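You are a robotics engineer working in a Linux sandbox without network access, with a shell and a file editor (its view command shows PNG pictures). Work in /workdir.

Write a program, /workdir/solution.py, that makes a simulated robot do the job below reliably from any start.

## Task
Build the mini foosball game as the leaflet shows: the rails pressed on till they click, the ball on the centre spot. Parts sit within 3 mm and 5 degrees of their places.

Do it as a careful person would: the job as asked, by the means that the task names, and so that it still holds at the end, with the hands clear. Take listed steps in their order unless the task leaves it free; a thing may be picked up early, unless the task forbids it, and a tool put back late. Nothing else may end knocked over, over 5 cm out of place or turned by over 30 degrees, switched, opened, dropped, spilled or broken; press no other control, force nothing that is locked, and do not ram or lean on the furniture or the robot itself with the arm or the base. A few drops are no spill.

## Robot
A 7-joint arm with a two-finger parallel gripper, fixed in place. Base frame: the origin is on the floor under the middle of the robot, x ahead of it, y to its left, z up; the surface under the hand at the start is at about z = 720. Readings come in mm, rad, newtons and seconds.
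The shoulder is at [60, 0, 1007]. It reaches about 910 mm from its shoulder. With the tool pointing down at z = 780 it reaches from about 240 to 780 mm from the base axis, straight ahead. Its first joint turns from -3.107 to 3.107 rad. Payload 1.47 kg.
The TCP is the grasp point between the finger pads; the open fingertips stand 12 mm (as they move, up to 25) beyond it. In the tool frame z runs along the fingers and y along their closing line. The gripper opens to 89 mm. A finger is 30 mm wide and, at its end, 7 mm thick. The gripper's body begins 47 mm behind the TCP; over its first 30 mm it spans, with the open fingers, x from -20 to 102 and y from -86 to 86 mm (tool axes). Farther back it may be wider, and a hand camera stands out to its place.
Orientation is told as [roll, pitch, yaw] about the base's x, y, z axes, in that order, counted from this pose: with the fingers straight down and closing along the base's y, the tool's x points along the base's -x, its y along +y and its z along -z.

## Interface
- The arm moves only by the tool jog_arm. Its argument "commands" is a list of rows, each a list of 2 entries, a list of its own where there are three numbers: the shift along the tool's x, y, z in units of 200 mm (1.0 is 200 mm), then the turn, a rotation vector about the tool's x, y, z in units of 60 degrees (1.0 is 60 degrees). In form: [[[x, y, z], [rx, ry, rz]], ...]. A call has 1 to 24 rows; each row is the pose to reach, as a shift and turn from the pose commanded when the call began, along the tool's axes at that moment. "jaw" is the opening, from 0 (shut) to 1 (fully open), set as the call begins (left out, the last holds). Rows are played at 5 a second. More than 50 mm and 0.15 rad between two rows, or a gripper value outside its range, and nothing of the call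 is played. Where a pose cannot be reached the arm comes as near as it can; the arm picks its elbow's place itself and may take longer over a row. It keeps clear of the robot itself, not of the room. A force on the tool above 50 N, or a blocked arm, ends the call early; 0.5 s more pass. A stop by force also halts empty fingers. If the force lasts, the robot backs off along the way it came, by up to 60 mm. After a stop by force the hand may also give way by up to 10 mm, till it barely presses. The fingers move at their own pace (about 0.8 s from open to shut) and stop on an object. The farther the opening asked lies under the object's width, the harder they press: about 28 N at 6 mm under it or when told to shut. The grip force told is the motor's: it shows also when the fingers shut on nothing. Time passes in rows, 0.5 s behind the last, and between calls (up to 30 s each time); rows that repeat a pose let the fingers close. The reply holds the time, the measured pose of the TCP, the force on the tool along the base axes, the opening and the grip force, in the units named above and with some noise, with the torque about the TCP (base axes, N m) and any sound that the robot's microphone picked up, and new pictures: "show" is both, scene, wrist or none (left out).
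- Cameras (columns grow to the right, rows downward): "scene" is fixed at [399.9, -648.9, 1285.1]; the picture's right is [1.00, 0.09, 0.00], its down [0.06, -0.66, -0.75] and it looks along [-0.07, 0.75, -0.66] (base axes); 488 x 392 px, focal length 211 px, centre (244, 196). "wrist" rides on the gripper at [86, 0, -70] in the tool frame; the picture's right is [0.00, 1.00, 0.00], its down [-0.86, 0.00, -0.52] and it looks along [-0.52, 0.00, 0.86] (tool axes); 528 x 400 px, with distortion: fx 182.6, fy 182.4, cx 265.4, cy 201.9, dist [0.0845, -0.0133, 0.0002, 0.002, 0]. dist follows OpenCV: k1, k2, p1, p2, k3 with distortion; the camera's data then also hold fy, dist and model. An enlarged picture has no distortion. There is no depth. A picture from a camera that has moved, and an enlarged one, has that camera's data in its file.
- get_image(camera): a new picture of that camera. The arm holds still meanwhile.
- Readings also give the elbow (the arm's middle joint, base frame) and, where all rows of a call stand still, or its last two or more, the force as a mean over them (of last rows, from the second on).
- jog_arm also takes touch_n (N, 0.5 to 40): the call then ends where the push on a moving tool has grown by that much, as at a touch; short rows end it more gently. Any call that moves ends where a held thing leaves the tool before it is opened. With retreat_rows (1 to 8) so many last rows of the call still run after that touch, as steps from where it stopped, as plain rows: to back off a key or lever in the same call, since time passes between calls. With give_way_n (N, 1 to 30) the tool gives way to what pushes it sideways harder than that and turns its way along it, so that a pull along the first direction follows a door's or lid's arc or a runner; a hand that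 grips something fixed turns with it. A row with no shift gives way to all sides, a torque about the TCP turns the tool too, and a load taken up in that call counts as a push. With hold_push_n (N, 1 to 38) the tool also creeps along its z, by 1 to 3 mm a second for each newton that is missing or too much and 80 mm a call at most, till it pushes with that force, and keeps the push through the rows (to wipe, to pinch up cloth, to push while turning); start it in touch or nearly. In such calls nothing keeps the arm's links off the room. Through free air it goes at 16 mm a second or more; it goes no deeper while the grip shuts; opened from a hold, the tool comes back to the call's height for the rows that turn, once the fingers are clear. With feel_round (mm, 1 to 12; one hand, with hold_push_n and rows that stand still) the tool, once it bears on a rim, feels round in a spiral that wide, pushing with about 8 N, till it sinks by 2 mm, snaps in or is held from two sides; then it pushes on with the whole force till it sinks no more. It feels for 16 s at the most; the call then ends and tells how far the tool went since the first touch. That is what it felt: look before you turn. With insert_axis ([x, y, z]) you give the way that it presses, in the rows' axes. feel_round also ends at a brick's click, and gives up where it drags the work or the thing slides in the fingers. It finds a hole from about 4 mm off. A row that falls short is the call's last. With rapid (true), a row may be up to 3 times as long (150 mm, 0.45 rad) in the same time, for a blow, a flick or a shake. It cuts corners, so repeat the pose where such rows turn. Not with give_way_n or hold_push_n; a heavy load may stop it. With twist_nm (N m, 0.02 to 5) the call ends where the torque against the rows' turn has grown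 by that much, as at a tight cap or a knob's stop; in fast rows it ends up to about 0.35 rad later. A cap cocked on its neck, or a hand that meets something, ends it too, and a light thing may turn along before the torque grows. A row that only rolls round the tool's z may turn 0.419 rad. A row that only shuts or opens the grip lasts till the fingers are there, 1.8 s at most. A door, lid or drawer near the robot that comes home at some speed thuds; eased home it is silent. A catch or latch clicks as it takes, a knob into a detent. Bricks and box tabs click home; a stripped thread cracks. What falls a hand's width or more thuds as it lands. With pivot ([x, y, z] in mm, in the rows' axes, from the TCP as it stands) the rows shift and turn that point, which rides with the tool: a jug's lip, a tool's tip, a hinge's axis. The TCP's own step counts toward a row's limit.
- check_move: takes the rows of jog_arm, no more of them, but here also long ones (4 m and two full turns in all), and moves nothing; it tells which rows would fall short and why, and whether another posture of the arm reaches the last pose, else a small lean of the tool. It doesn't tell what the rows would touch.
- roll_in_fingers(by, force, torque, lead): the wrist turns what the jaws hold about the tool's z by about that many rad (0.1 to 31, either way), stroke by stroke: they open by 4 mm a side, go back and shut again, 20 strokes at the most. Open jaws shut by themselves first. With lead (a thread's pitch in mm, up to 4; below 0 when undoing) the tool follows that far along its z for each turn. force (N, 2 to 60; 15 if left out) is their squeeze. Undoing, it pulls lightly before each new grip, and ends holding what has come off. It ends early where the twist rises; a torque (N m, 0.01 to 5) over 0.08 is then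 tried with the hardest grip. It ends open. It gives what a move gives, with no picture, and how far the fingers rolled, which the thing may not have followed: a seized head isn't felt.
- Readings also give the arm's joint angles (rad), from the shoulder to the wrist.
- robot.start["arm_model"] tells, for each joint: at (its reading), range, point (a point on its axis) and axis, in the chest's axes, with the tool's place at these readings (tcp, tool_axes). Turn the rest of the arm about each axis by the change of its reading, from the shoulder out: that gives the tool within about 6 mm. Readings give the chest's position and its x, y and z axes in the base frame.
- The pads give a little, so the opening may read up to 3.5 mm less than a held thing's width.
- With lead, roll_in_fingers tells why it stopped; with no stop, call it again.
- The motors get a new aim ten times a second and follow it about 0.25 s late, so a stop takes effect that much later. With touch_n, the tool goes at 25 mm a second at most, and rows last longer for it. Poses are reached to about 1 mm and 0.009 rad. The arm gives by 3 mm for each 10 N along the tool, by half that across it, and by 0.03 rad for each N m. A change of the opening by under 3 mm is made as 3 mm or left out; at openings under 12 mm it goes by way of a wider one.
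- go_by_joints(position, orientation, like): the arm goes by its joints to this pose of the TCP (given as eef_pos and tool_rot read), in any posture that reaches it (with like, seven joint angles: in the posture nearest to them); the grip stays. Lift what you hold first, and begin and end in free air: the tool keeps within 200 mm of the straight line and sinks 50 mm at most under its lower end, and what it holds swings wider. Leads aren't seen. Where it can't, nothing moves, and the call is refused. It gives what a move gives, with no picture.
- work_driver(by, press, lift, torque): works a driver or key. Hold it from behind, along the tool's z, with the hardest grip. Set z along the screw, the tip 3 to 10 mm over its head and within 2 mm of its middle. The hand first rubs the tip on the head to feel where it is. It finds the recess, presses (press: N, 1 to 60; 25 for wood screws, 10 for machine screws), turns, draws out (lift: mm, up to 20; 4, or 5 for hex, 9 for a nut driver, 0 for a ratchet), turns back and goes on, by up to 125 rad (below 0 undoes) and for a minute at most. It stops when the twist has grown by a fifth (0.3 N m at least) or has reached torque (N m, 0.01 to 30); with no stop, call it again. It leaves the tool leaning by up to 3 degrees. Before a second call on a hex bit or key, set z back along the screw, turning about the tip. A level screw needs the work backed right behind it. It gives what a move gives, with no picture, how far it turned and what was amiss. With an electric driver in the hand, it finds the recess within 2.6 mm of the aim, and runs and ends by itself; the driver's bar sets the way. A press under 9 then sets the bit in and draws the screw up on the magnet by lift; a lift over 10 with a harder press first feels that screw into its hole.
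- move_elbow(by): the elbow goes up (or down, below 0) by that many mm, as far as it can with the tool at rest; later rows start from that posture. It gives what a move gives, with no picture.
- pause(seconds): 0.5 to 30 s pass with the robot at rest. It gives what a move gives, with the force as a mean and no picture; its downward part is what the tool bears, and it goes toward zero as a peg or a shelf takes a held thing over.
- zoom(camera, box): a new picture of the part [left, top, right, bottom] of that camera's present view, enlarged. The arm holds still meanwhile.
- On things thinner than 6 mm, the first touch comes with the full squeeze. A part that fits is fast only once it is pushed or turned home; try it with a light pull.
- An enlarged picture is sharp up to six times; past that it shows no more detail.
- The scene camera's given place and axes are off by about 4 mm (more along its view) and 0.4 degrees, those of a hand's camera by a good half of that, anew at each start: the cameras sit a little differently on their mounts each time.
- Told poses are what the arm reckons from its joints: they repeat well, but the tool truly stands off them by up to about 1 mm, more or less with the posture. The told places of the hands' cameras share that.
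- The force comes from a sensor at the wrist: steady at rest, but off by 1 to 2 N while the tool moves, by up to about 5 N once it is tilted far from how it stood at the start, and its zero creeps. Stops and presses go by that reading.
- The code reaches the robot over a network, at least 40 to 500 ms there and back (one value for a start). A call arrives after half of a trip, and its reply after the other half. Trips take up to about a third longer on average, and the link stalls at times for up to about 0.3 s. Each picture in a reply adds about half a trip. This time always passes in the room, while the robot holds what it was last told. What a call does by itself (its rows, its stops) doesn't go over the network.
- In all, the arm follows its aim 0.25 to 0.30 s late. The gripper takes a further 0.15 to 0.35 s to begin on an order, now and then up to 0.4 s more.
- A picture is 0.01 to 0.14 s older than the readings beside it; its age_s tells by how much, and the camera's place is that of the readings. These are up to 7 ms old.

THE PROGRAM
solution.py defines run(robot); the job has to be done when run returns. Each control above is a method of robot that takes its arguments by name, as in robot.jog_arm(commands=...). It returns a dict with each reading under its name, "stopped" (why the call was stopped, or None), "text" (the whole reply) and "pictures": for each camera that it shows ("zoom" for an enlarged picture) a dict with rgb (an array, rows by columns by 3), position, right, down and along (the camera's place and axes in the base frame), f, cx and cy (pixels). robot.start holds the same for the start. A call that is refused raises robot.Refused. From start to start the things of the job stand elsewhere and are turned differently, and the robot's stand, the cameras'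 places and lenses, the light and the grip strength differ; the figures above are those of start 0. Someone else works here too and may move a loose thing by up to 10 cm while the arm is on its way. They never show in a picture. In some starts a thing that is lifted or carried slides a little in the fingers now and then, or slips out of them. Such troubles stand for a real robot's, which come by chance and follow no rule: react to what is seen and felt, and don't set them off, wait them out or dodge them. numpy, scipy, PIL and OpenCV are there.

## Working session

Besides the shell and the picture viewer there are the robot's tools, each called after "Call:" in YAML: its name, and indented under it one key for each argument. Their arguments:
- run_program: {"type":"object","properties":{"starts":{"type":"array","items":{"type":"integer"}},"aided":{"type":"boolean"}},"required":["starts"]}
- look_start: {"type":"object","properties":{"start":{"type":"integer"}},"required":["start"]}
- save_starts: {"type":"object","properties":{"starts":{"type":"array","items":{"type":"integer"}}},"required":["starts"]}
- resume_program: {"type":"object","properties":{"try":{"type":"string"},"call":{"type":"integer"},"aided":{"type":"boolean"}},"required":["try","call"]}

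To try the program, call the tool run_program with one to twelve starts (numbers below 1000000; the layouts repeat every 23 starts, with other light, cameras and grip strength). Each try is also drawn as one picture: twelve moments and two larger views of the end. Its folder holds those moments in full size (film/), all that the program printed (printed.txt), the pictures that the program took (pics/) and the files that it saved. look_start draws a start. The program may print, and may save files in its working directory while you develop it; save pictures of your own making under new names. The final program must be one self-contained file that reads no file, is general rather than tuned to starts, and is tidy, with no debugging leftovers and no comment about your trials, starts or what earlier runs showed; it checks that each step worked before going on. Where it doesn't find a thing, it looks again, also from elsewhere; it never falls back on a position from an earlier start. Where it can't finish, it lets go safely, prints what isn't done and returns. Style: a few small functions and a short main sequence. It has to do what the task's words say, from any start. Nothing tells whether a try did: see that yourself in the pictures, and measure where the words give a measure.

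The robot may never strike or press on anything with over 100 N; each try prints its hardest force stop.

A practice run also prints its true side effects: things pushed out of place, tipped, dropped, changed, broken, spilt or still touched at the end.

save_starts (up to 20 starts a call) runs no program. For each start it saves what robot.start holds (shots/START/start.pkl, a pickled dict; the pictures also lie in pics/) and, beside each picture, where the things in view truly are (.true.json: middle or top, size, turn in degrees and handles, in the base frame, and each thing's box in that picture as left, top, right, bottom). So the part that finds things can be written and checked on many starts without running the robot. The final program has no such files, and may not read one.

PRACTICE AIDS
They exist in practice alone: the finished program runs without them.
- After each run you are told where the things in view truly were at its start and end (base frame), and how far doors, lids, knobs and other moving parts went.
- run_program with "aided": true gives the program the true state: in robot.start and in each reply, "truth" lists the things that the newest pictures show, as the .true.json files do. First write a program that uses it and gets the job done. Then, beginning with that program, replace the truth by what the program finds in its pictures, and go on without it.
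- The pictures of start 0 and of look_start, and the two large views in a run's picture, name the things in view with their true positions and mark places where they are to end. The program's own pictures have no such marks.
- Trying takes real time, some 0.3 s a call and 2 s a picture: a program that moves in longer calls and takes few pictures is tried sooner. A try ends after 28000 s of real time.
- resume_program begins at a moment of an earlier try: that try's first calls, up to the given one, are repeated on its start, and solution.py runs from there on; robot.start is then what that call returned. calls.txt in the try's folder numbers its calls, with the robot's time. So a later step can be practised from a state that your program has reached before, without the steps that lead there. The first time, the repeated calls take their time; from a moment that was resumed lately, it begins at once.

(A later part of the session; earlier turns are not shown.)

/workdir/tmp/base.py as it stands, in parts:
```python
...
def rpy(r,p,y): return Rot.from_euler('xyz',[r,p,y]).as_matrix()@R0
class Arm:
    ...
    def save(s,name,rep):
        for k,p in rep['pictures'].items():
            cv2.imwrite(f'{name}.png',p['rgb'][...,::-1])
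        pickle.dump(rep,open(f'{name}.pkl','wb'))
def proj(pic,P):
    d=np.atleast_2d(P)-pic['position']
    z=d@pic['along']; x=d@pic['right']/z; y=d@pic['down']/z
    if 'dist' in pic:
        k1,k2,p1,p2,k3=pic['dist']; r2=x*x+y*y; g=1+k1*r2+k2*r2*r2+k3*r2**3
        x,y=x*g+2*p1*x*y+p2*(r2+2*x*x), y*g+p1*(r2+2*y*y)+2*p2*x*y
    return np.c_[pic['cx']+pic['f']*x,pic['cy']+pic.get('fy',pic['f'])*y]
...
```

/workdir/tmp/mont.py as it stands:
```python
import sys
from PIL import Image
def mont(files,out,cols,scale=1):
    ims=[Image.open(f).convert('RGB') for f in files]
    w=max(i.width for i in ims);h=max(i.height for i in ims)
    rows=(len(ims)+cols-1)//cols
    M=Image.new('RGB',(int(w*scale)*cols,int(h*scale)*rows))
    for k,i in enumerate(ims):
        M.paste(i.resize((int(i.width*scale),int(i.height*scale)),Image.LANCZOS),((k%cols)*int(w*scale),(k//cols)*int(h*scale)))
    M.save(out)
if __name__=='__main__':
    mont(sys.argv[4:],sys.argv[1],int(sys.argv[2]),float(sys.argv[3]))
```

View /workdir/tmp/a.png

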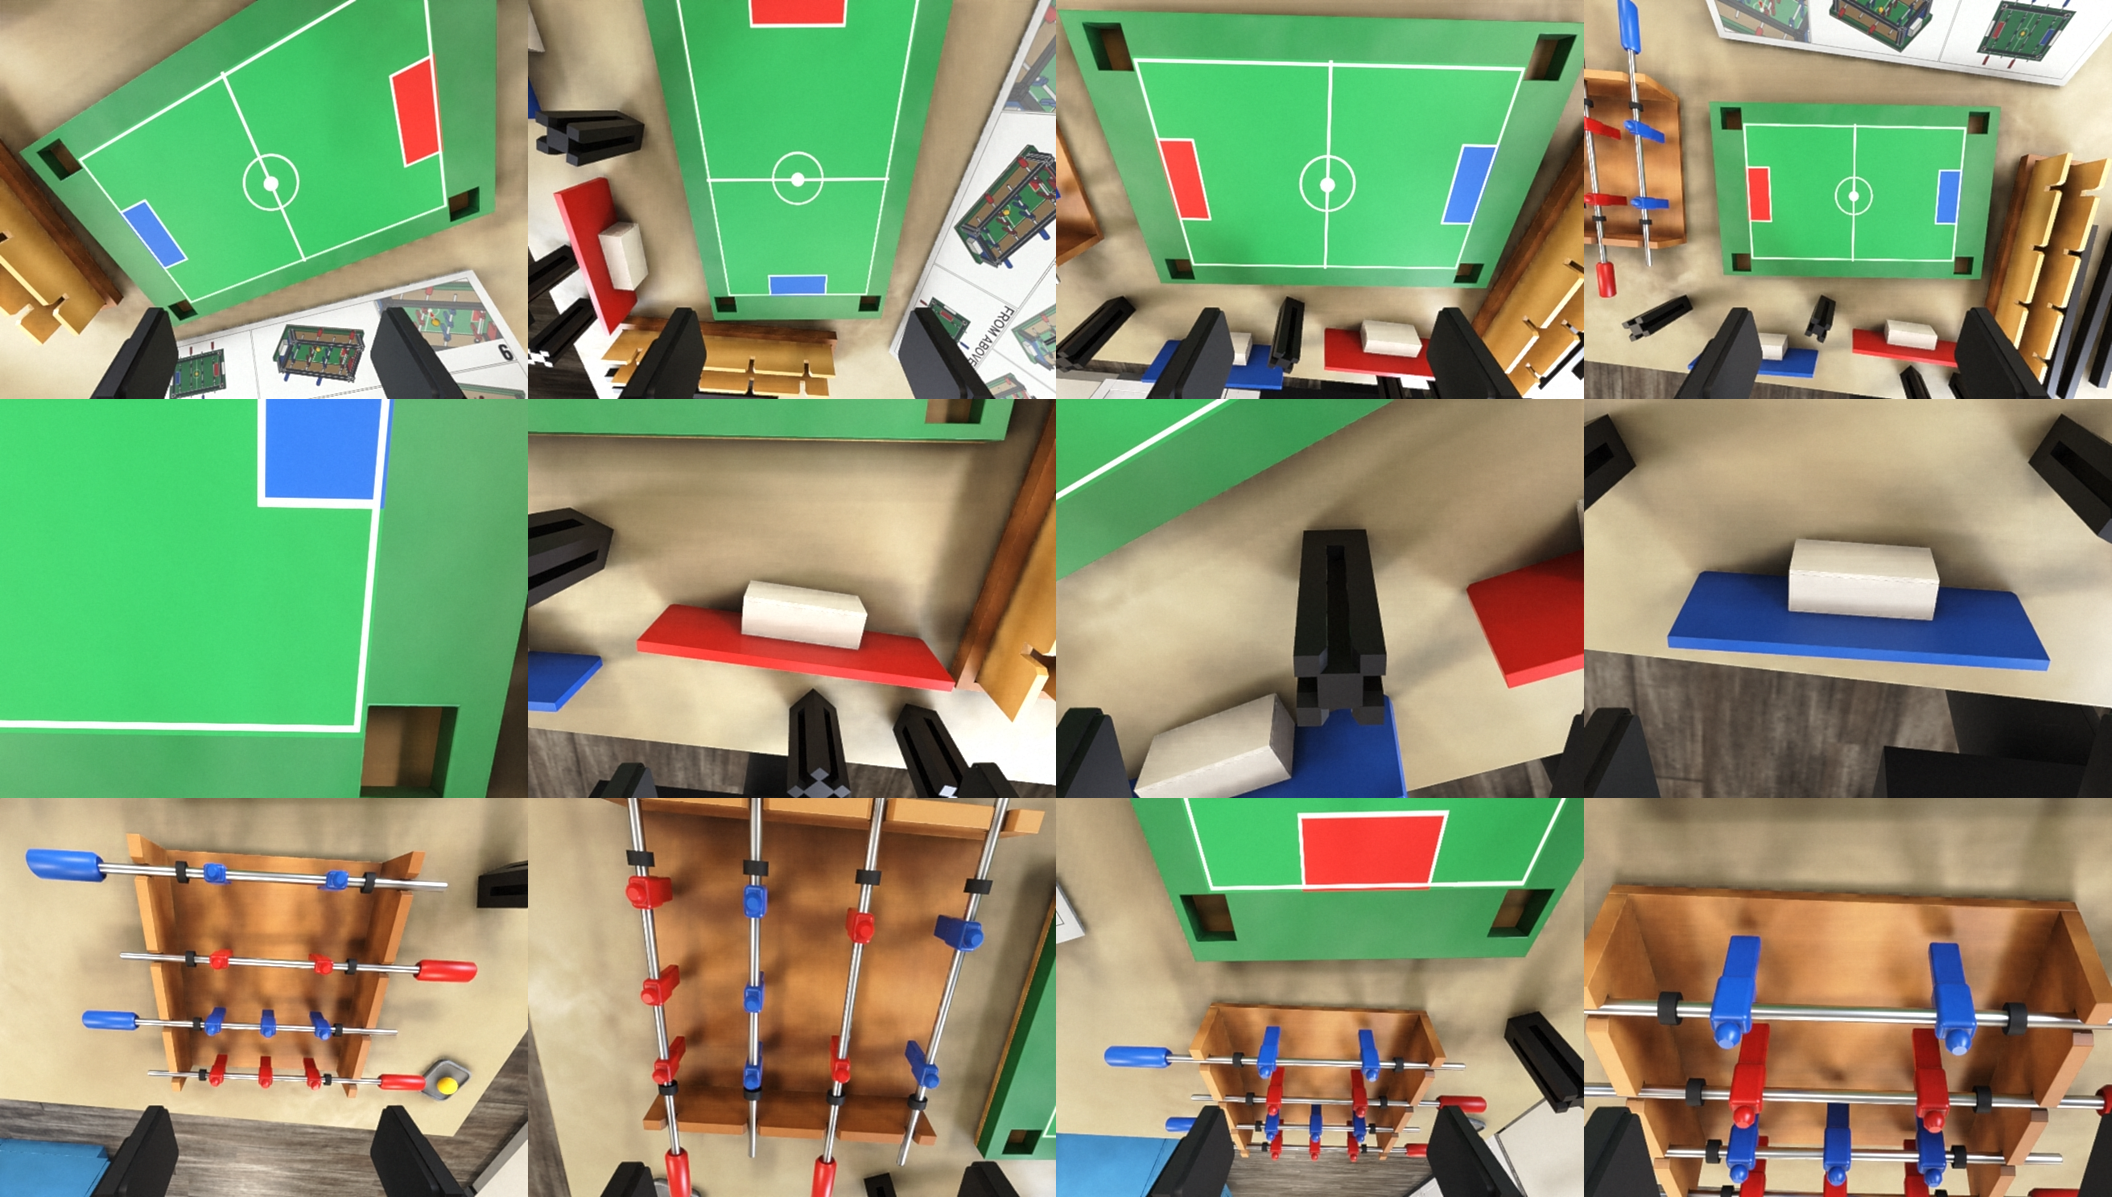

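View /workdir/tmp/b.png

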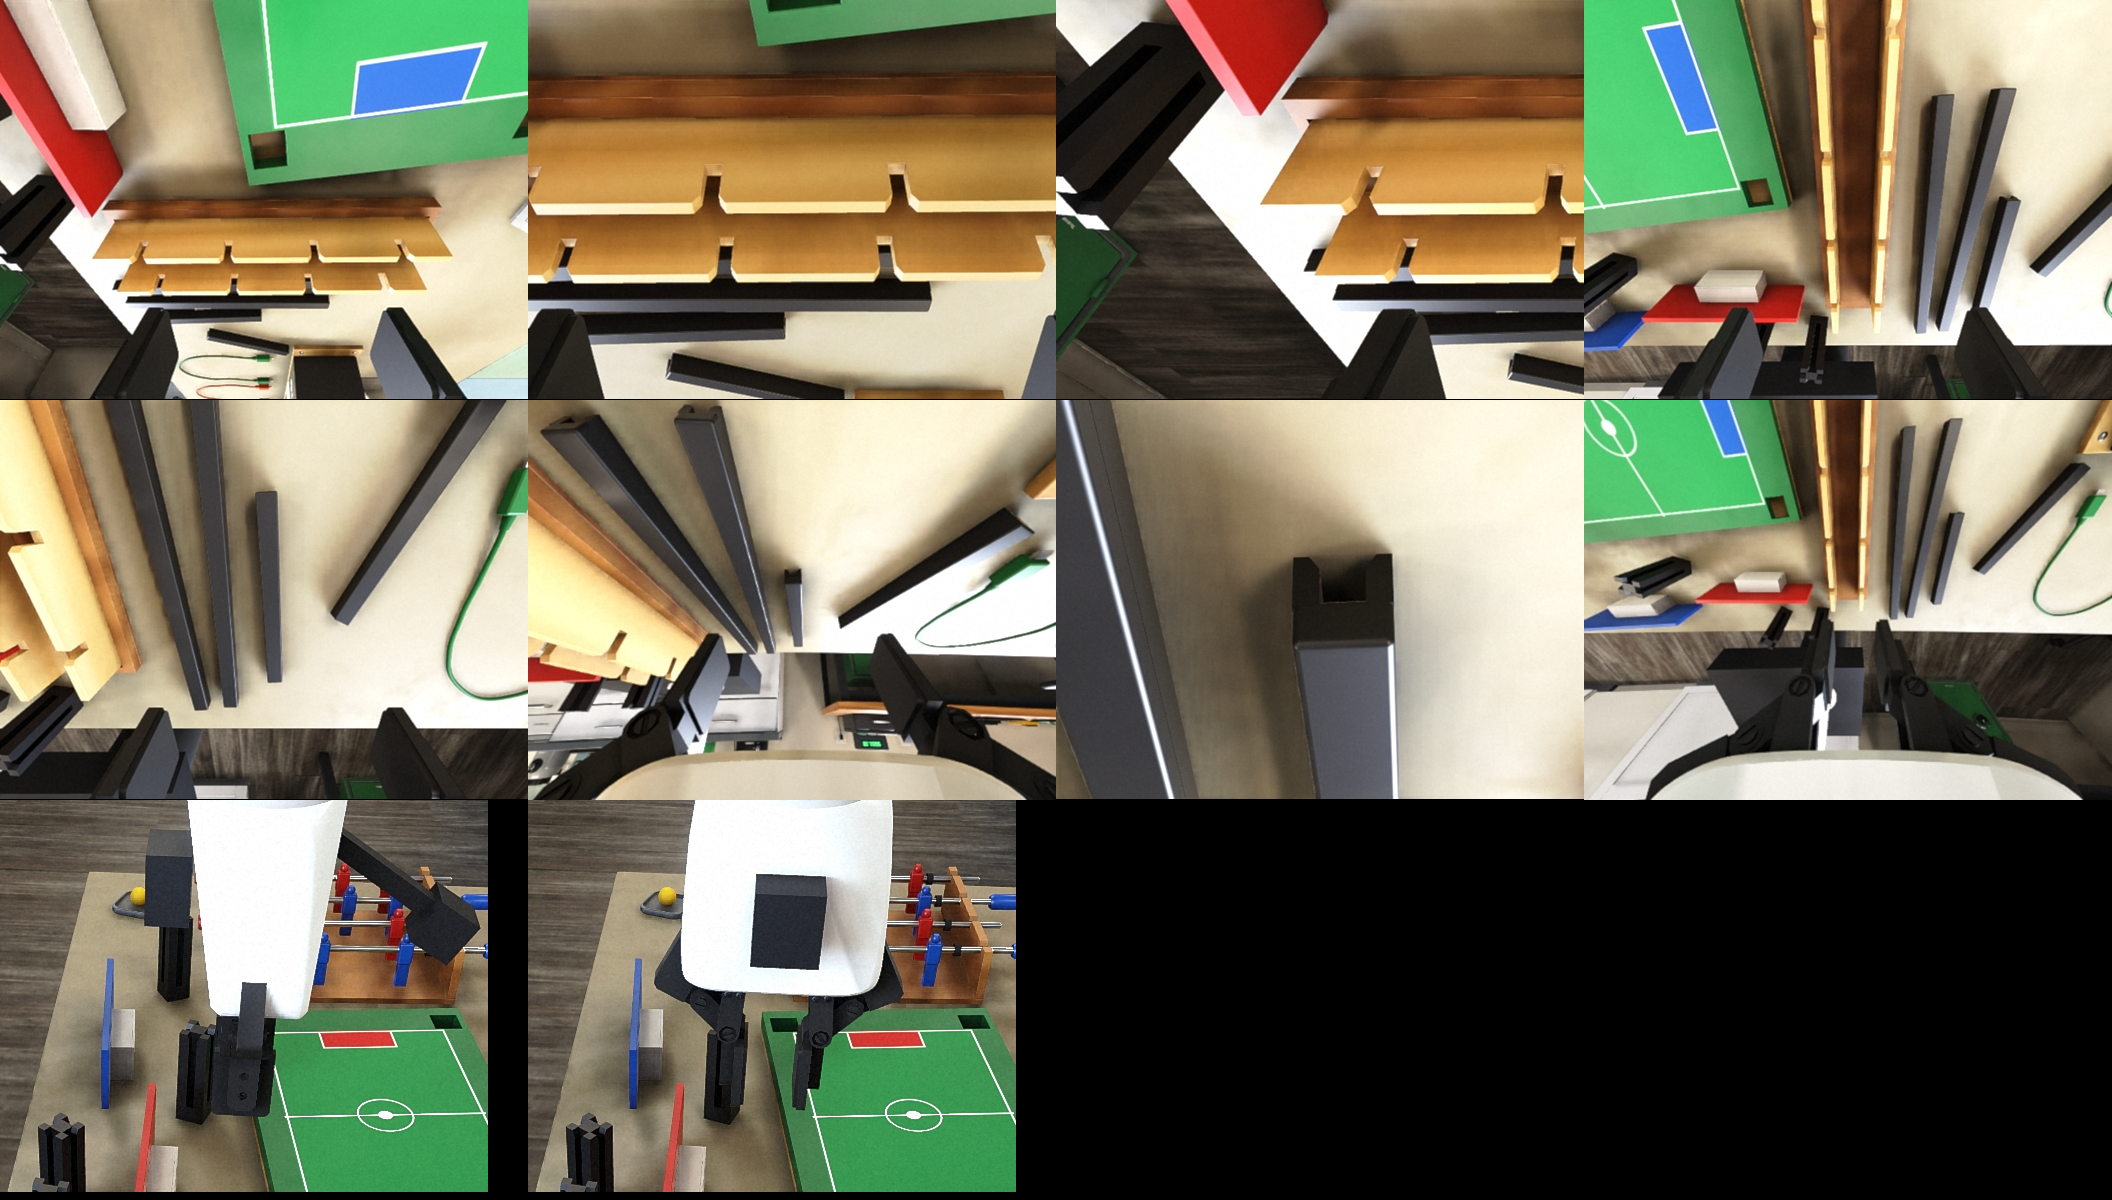

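```bash
cd /workdir; cat > tmp/meas.py <<'E'
import sys; sys.path.insert(0,'/workdir/tmp')
from base import *
from scipy.ndimage import map_coordinates
def load(n,run='005_start0'):
    r=pickle.load(open(f'/workdir/runs/{run}/{n}.pkl','rb')); p=list(r['pictures'].values())[0]; return p
def Rz(a): return Rot.from_euler('z',a).as_matrix()
def rect(pic,O,U,V,ur,vr,s,grid=10,off=0.5):
    us=np.arange(ur[0],ur[1],1/s); vs=np.arange(vr[1],vr[0],-1/s)
    uu,vv=np.meshgrid(us,vs); P=np.array(O)+uu[...,None]*np.array(U)+vv[...,None]*np.array(V)
    q=(proj(pic,P.reshape(-1,3))-off).reshape(*uu.shape,2).astype('f4')
    im=cv2.remap(pic['rgb'],q[...,0],q[...,1],cv2.INTER_CUBIC)
    if grid:
        for u in np.arange(np.ceil(ur[0]/grid)*grid,ur[1],grid):
            x=int(round((u-ur[0])*s)); im[:,min(x,im.shape[1]-1)]=im[:,min(x,im.shape[1]-1)]*0.6+np.array([0,100,100]); cv2.putText(im,f'{u:.0f}',(x+1,10),0,0.35,(255,0,255))
        for v in np.arange(np.ceil(vr[0]/grid)*grid,vr[1],grid):
            y=min(int(round((vr[1]-v)*s)),im.shape[0]-1); im[y]=im[y]*0.6+np.array([0,100,100]); cv2.putText(im,f'{v:.0f}',(1,y-1),0,0.35,(255,0,255))
    return im
def write(n,im): cv2.imwrite(f'/workdir/tmp/{n}.png',im[...,::-1])
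E
python3 - <<'E'
import sys; sys.path.insert(0,'/workdir/tmp')
from meas import *
for n in ['c2_0','c2_1','c5_1']:
    p=load(n); print({k:v for k,v in p.items() if k!='rgb'},p['rgb'].shape)
R=Rz(np.radians(-83))
write('a',rect(load('c2_0'),[551,156,744],R[:,0],R[:,1],(-185,185),(-115,115),4))
E
```

```text
{'position': array([606.8, 163.9, 964. ]), 'right': array([ 1.430e-01, -9.898e-01,  7.000e-04]), 'down': array([-0.8473, -0.1221,  0.5168]), 'along': array([-0.5115, -0.0745, -0.8561]), 'f': 256.5, 'cx': 266.9, 'cy': 264.2, 'age_s': 0.038} (399, 528, 3)
{'position': array([606.9, 163.8, 964. ]), 'right': array([ 1.431e-01, -9.898e-01,  7.000e-04]), 'down': array([-0.8473, -0.1221,  0.5169]), 'along': array([-0.5115, -0.0746, -0.856 ]), 'f': 560.6, 'cx': 268.8, 'cy': 535.7, 'age_s': 0.04} (399, 528, 3)
{'position': array([507. ,  38. , 914.8]), 'right': array([ 1.389e-01, -9.903e-01, -2.000e-04]), 'down': array([-0.8488, -0.1192,  0.5151]), 'along': array([-0.5101, -0.0713, -0.8571]), 'f': 563.1, 'cx': 268.8, 'cy': 580.9, 'age_s': 0.021} (399, 528, 3)
```

View /workdir/tmp/a.png

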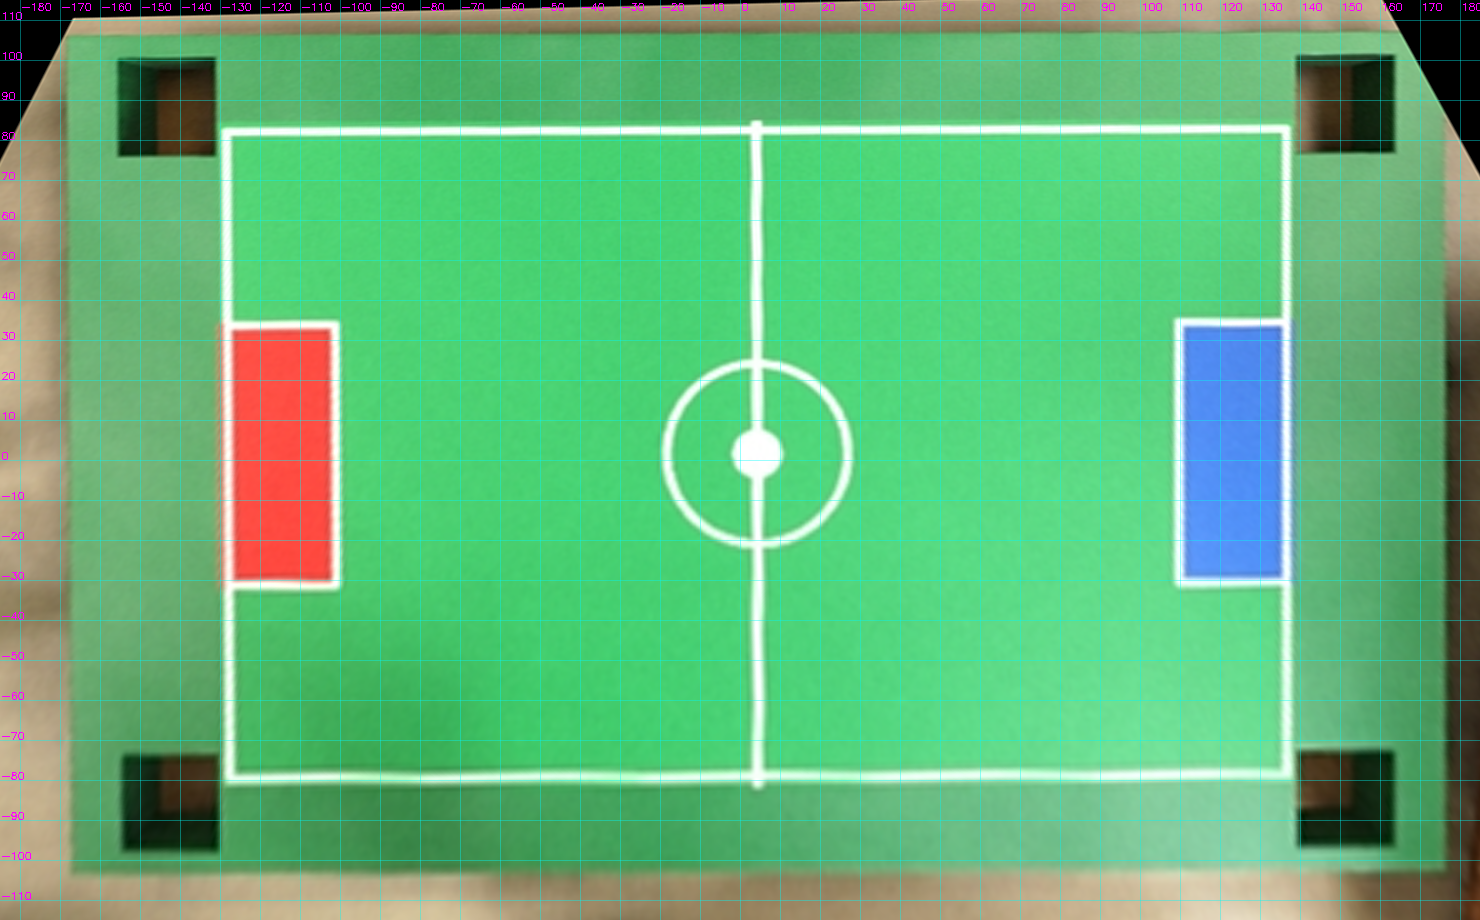

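```bash
cd /workdir; cat > tmp/calib0.py <<'E'
import sys; sys.path.insert(0,'/workdir/tmp')
from meas import *
from scipy.optimize import least_squares
from scipy.ndimage import gaussian_filter1d
names=['c0_0','c1_0','c1_1','c2_0','c2_1','c3_0','c4_0','c5_0','c5_1','c6_0','c6_1']
pics=[load(n) for n in names]
def corr(p,d,fs=0):
    q=dict(p); A=np.c_[p['right'],p['down'],p['along']]
    A=Rot.from_matrix(A).as_matrix()
    q['position']=p['position']+A@d[:3]; A=A@Rot.from_rotvec(d[3:6]).as_matrix()
    q['right'],q['down'],q['along']=A.T; q['f']=p['f']*(1+fs); return q
G0=dict(lx=132.3,ly=80.7,gx=105.5,gy=32.8,cr=22.7,bx=172,by=105,sx=147,sy=87,sh=12.3,lz=0.)
def feats(G):
    F=[]
    def seg(a,b,kind,z=0):
        a=np.array([*a,z],float);b=np.array([*b,z],float)
        n=F_n.setdefault(len(F),max(3,int(np.linalg.norm(b-a)/3)))
        t=(np.arange(n)+.5)/n; F.append((a+t[:,None]*(b-a),np.tile((b-a)/np.linalg.norm(b-a),(n,1)),np.full(n,kind)))
    z=G['lz']
    for s in(1,-1):
        seg((-128,s*G['ly']),(-5,s*G['ly']),0,z);seg((128,s*G['ly']),(5,s*G['ly']),0,z)
        seg((s*G['lx'],-70),(s*G['lx'],-37),0,z);seg((s*G['lx'],70),(s*G['lx'],37),0,z)
        seg((0,s*27),(0,s*76),0,z)
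        seg((s*G['gx'],-29),(s*G['gx'],29),0,z)
        seg((-168,s*G['by']),(168,s*G['by']),1); seg((s*G['bx'],-100),(s*G['bx'],100),1)
        for t in(1,-1):
            seg((s*109,t*G['gy']),(s*128,t*G['gy']),0,z)
            for e in (1,-1):
                seg((s*G['sx']+e*G['sh'],t*87-10),(s*G['sx']+e*G['sh'],t*87+10),1)
                seg((s*147-10,t*G['sy']+e*G['sh']),(s*147+10,t*G['sy']+e*G['sh']),1)
    a=np.radians(np.r_[-75:76:10,105:256:10]); F.append((np.c_[G['cr']*np.cos(a),G['cr']*np.sin(a),z+0*a],np.c_[-np.sin(a),np.cos(a),0*a],np.zeros(len(a))))
    return [np.concatenate(x) for x in zip(*F)]
F_n={}
keys=[k for k in G0 if k not in('bx',)]
def unpack(x):
    G=dict(G0); G.update(zip(keys,x[13:])); return x[:6],x[6:10],x[10],x[11:13],G
def pr(p,x,P):
    d,b,fs,off,G=unpack(x)
    return proj(corr(p,d,fs),P@Rz(b[3]).T+b[:3])-off
x=np.r_[np.zeros(6),551,156,744,np.radians(-83),0,.5,.5,[G0[k] for k in keys]]
if __name__=='__main__':
  for it,rng in enumerate([7,5,2.5,1.5,1.2,1.2]):
    P,T,K=feats(unpack(x)[4]); obs=[]
    for p in pics:
        u=pr(p,x,P); t=pr(p,x,P+T*.1)-u; t/=np.linalg.norm(t,axis=1)[:,None]; n=np.c_[-t[:,1],t[:,0]]
        N=np.cross(T,[0,0,1]); sc=np.abs(((pr(p,x,P+N)-u)*n).sum(1))
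        s=np.linspace(-1,1,81)*(rng+2); S=s[None]*sc[:,None]
        im=p['rgb'].astype('f4'); prof=0
        for k in(-1,0,1):
            q=(u+k*t)[:,None]+S[...,None]*n[:,None]
            prof=prof+cv2.remap(im,q[...,0].astype('f4'),q[...,1].astype('f4'),cv2.INTER_CUBIC)/3
        ds=s[1]-s[0]
        ridge=-gaussian_filter1d(prof.min(2),.9/ds,axis=1,order=2)/ds**2
        edge=np.linalg.norm(gaussian_filter1d(prof,.5/ds,axis=1,order=1),axis=2)/ds
        r=np.where(K[:,None]==0,ridge,edge*(it>1)); r[:,np.abs(s)>rng]=0
        j=r.argmax(1).clip(1,79); i=np.arange(len(j)); a,b,c=r[i,j-1],r[i,j],r[i,j+1]
        o=(s[j]+ds*.5*(a-c)/(a-2*b+c-1e-9))*sc
        ok=(b>15)&(a>0)&(c>0)&(u[:,0]>8)&(u[:,0]<520)&(u[:,1]>8)&(u[:,1]<300)
        obs.append((ok,(u+o[:,None]*n)[ok],n[ok],sc[ok]))
    free=np.arange(len(x)) if it>2 else np.arange(10)
    free=np.array([f for f in free if f not in (11,12) or 'off' in sys.argv])
    free=np.array([f for f in free if f!=10 or 'fs' in sys.argv])
    def res(y,split=False):
        z=x.copy(); z[free]=y; P=feats(unpack(z)[4])[0]
        r=[((pr(p,z,P[ok])-u)*n).sum(1)/sc for p,(ok,u,n,sc) in zip(pics,obs)]
        return r if split else np.concatenate(r)
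    sol=least_squares(res,x[free],loss='soft_l1',f_scale=.2,x_scale='jac'); x[free]=sol.x
    print(it,np.round([np.median(np.abs(r)) for r in res(sol.x,True)],2))
  d,b,fs,off,G=unpack(x); print(d[:3].round(2),np.degrees(d[3:]).round(3),b[:3].round(2),np.degrees(b[3]),fs,off,{k:round(float(v),2) for k,v in G.items()})
  np.save('/workdir/tmp/cal0.npy',x)
E
python3 tmp/calib0.py off fs; python3 tmp/calib0.py fs;  python3 tmp/calib0.py
```

```text
0 [0.14 0.15 0.14 0.15 0.06 0.16 0.1  0.06 0.52 0.11 0.43]
1 [0.13 0.15 0.12 0.13 0.05 0.14 0.1  0.06 0.48 0.1  0.44]
2 [0.17 0.17 0.11 0.18 0.1  0.16 0.14 0.06 0.49 0.19 0.37]
3 [0.1  0.1  0.2  0.14 0.04 0.12 0.07 0.06 0.14 0.11 0.13]
4 [0.09 0.1  0.2  0.15 0.04 0.13 0.07 0.06 0.14 0.11 0.13]
5 [0.1  0.1  0.2  0.14 0.04 0.13 0.07 0.06 0.14 0.11 0.13]
[-3.33  0.09  0.61] [-0.243  0.097 -0.016] [551.39 154.82 743.46] -82.78086830513237 0.002176818583641592 [0.17105513 0.51116255] {'lx': 131.93, 'ly': 80.64, 'gx': 105.09, 'gy': 32.44, 'cr': 22.51, 'bx': 172.0, 'by': 104.95, 'sx': 147.04, 'sy': 87.04, 'sh': 12.23, 'lz': 0.71}
0 [0.14 0.15 0.14 0.15 0.06 0.16 0.1  0.06 0.52 0.11 0.43]
1 [0.13 0.15 0.12 0.13 0.05 0.14 0.1  0.06 0.48 0.1  0.44]
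2 [0.17 0.17 0.11 0.18 0.1  0.16 0.14 0.06 0.49 0.19 0.37]
3 [0.1  0.11 0.08 0.14 0.05 0.13 0.07 0.06 0.23 0.12 0.05]
4 [0.1  0.11 0.08 0.15 0.05 0.13 0.07 0.06 0.23 0.13 0.04]
5 [0.1  0.11 0.08 0.14 0.05 0.13 0.07 0.06 0.23 0.13 0.04]
[-3.4   0.17  0.56] [-0.236  0.05  -0.012] [551.39 154.82 743.52] -82.78579578255516 0.0021324632639579673 [0.5 0.5] {'lx': 131.94, 'ly': 80.65, 'gx': 105.09, 'gy': 32.45, 'cr': 22.51, 'bx': 172.0, 'by': 104.96, 'sx': 147.05, 'sy': 87.06, 'sh': 12.23, 'lz': 0.7}
0 [0.14 0.15 0.14 0.15 0.06 0.16 0.1  0.06 0.52 0.11 0.43]
1 [0.13 0.15 0.12 0.13 0.05 0.14 0.1  0.06 0.48 0.1  0.44]
2 [0.17 0.17 0.11 0.18 0.1  0.16 0.14 0.06 0.49 0.19 0.37]
3 [0.09 0.12 0.08 0.16 0.02 0.14 0.07 0.06 0.24 0.14 0.09]
4 [0.09 0.12 0.08 0.16 0.02 0.14 0.07 0.06 0.24 0.15 0.09]
5 [0.09 0.12 0.08 0.16 0.02 0.14 0.07 0.07 0.24 0.15 0.09]
[-3.4   0.42  0.67] [-0.218  0.048 -0.011] [551.38 154.82 743.93] -82.78665809279995 0.0 [0.5 0.5] {'lx': 131.99, 'ly': 80.68, 'gx': 105.13, 'gy': 32.47, 'cr': 22.52, 'bx': 172.0, 'by': 104.97, 'sx': 147.07, 'sy': 87.07, 'sh': 12.24, 'lz': 0.61}
```

```bash
cd /workdir; cat > tmp/m1.py <<'E'
from calib0 import *
from mont import mont
x=np.load('/workdir/tmp/cal0.npy'); L=lambda n,run='005_start0':corr(load(n,run),x[:6])
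Z=np.array([0,0,1.])
def stack(ims):
    w=max(i.shape[1] for i in ims); return np.vstack([np.pad(i,((0,4),(0,w-i.shape[1]),(0,0))) for i in ims])
if __name__=='__main__':
    R=Rz(np.radians(1)); O=np.array([485,-70,724.])+R[:,1]*3
    a=rect(L('w0_1'),O,R[:,0],Z,(-150,150),(-2,66),6)
    b=rect(L('w0_2'),O,R[:,0],Z,(-150,150),(-2,66),6)
    R=Rz(np.radians(4)); O=np.array([546.5,398.5,771])
    c=rect(L('r0_0'),O,R[:,0],R[:,1],(-130,170),(-20,20),6)
    d=rect(L('r2_1'),O+R[:,1]*-5,R[:,0],Z,(-130,170),(-45,20),6)
    e=rect(L('r1_1'),O+R[:,1]*108,R[:,0],R[:,1],(-130,170),(-15,15),6)
    write('a',stack([a,b,c,d,e]))
E
cd tmp; python3 m1.py
```

```text
(no output)
```

View /workdir/tmp/a.png

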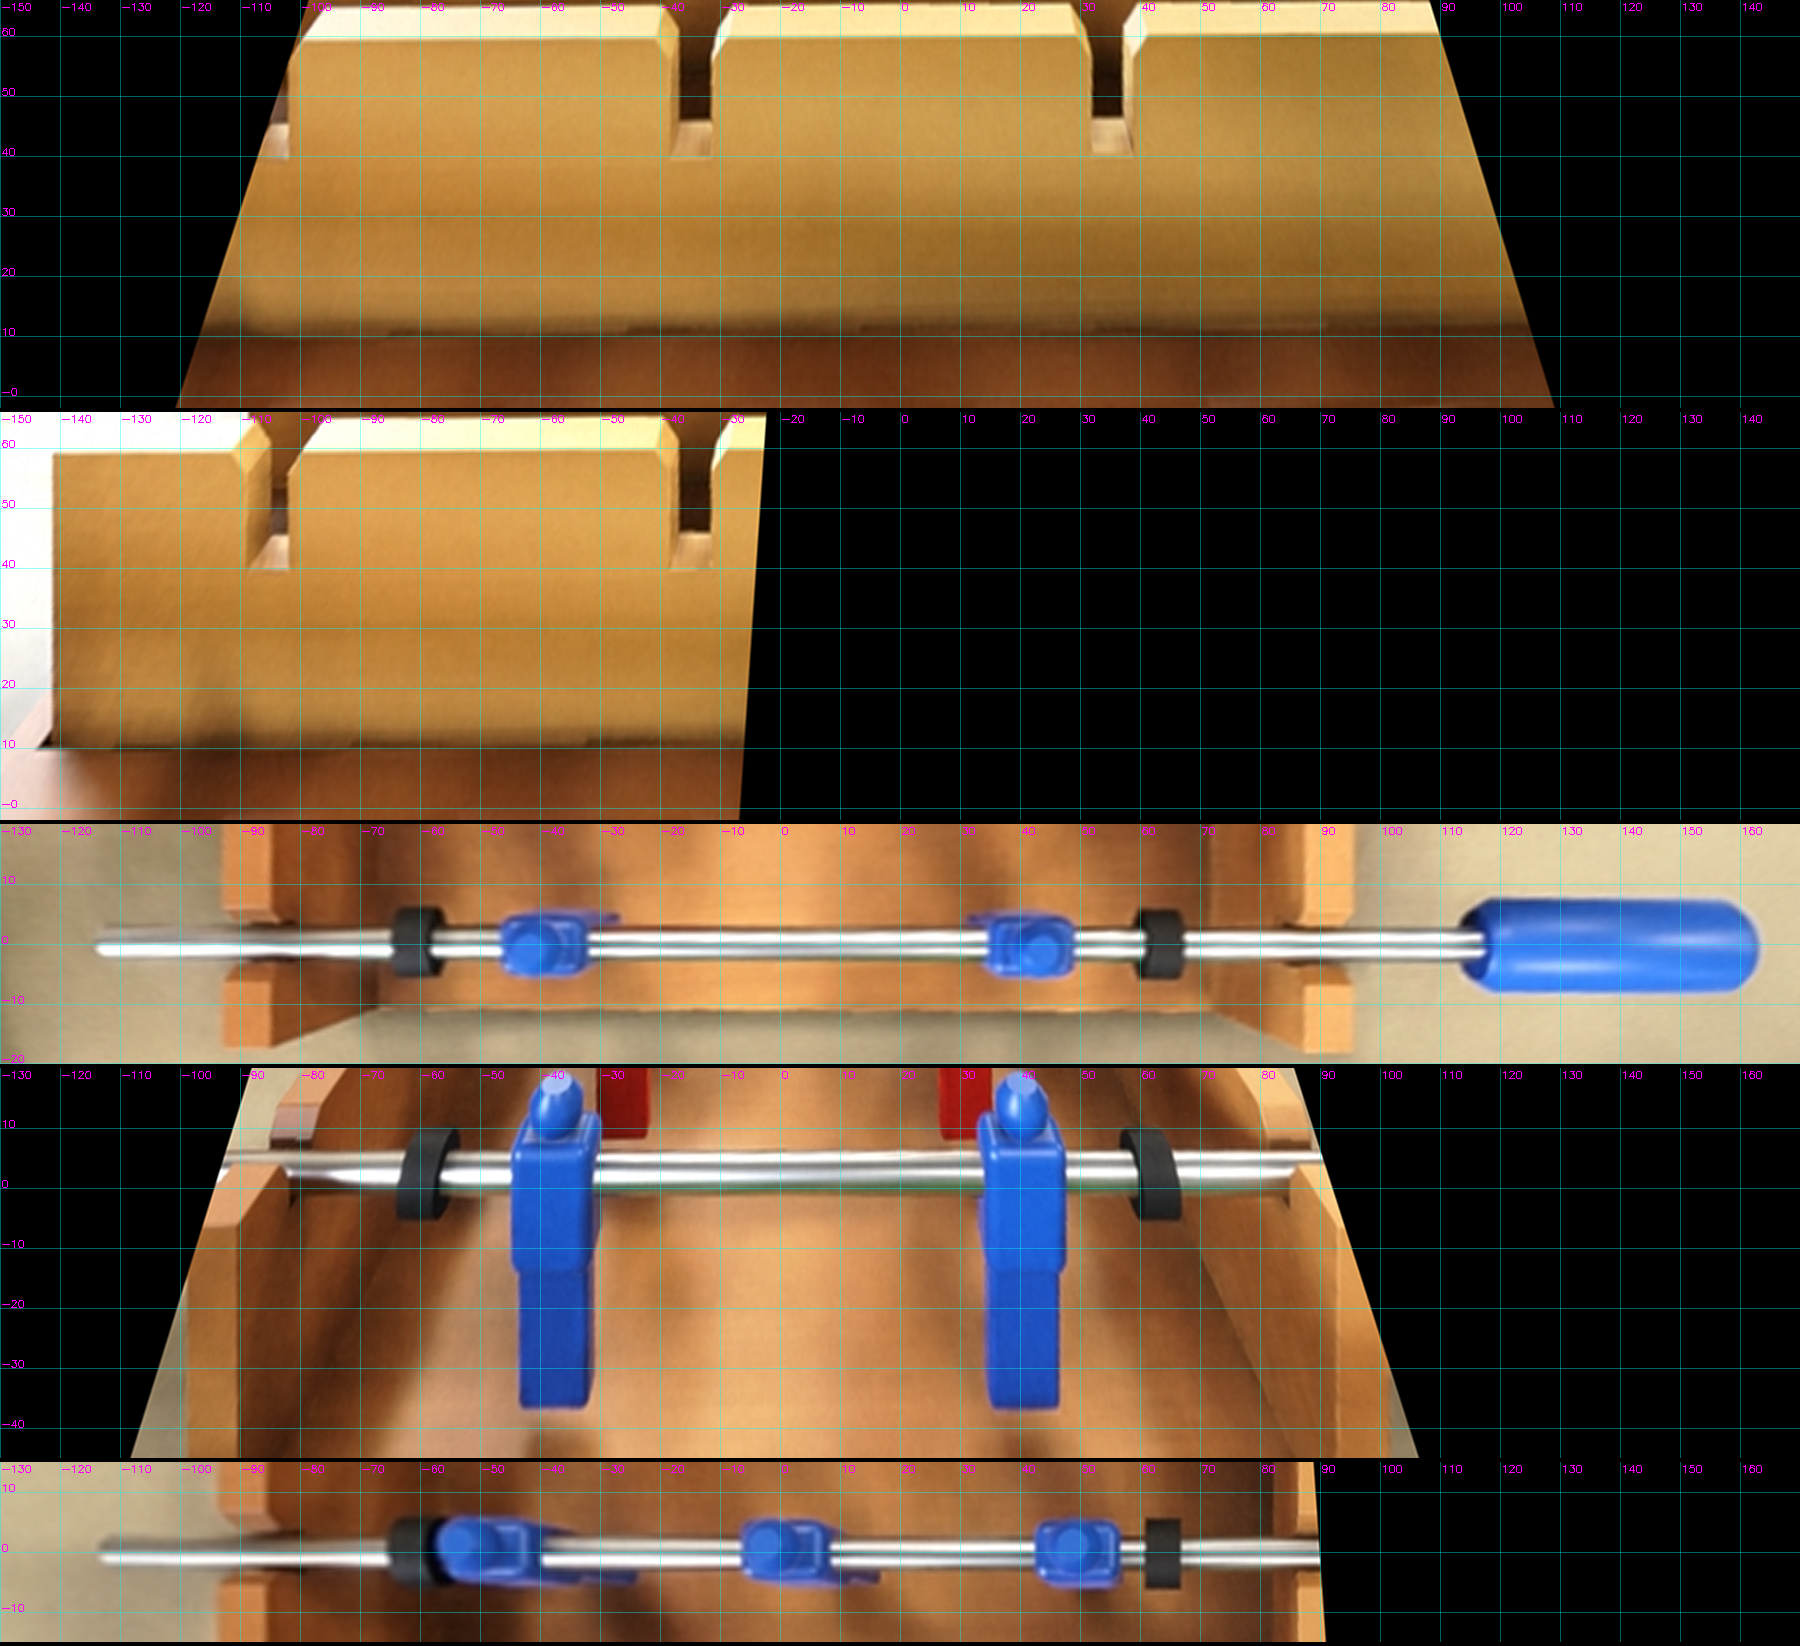

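```bash
cd /workdir/tmp; cat > m2.py <<'E'
from m1 import *
def hstack(ims):
    h=max(i.shape[0] for i in ims); return np.hstack([np.pad(i,((0,h-i.shape[0]),(0,4),(0,0))) for i in ims])
R=Rz(np.radians(-86)); O=np.array([323,256,720.])-R[:,1]*10.5
a=rect(L('g1_0'),O+R[:,1]*3,R[:,0],Z,(-90,90),(-4,66),6)
b=rect(L('g1_0'),O+R[:,1]*24,R[:,0],Z,(-50,50),(-4,66),6)
R=Rz(np.radians(71-90)); O=np.array([394,174,720.])
c=rect(L('p0_0'),O+R[:,0]*12,R[:,1],Z,(-20,20),(-4,90),8,5)
d=rect(L('q0','004_start0'),O+Z*84,R[:,0],R[:,1],(-18,18),(-18,18),20,2)
R=Rz(np.radians(3)); O=np.array([400,-250,720.])
e=rect(L('l2'),O+R[:,0]*74,R[:,1],Z,(-12,12),(-4,20),20,2)
write('a',stack([hstack([a,b]),hstack([c,d,e])]))
r=pickle.load(open('/workdir/runs/005_start0/f2.pkl','rb')); p=load('f2'); R=rpy(*r['tool_rot']); print(r['gripper_width'])
f=rect(p,r['eef_pos']-R[:,0]*15,R[:,1],-R[:,2],(-90,90),(-40,140),4)
r=pickle.load(open('/workdir/runs/005_start0/f1.pkl','rb')); p=load('f1'); R=rpy(*r['tool_rot'])
g=rect(p,r['eef_pos']+R[:,1]*20,R[:,0],-R[:,2],(-80,130),(-40,140),4)
write('b',hstack([f,g]))
E
python3 m2.py
```

```text
Traceback (most recent call last):
  File "/workdir/tmp/m2.py", line 13, in <module>
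    r=pickle.load(open('/workdir/runs/005_start0/f2.pkl','rb')); p=load('f2'); R=rpy(*r['tool_rot']); print(r['gripper_width'])
                                                                                      ~^^^^^^^^^^^^
KeyError: 'tool_rot'
```

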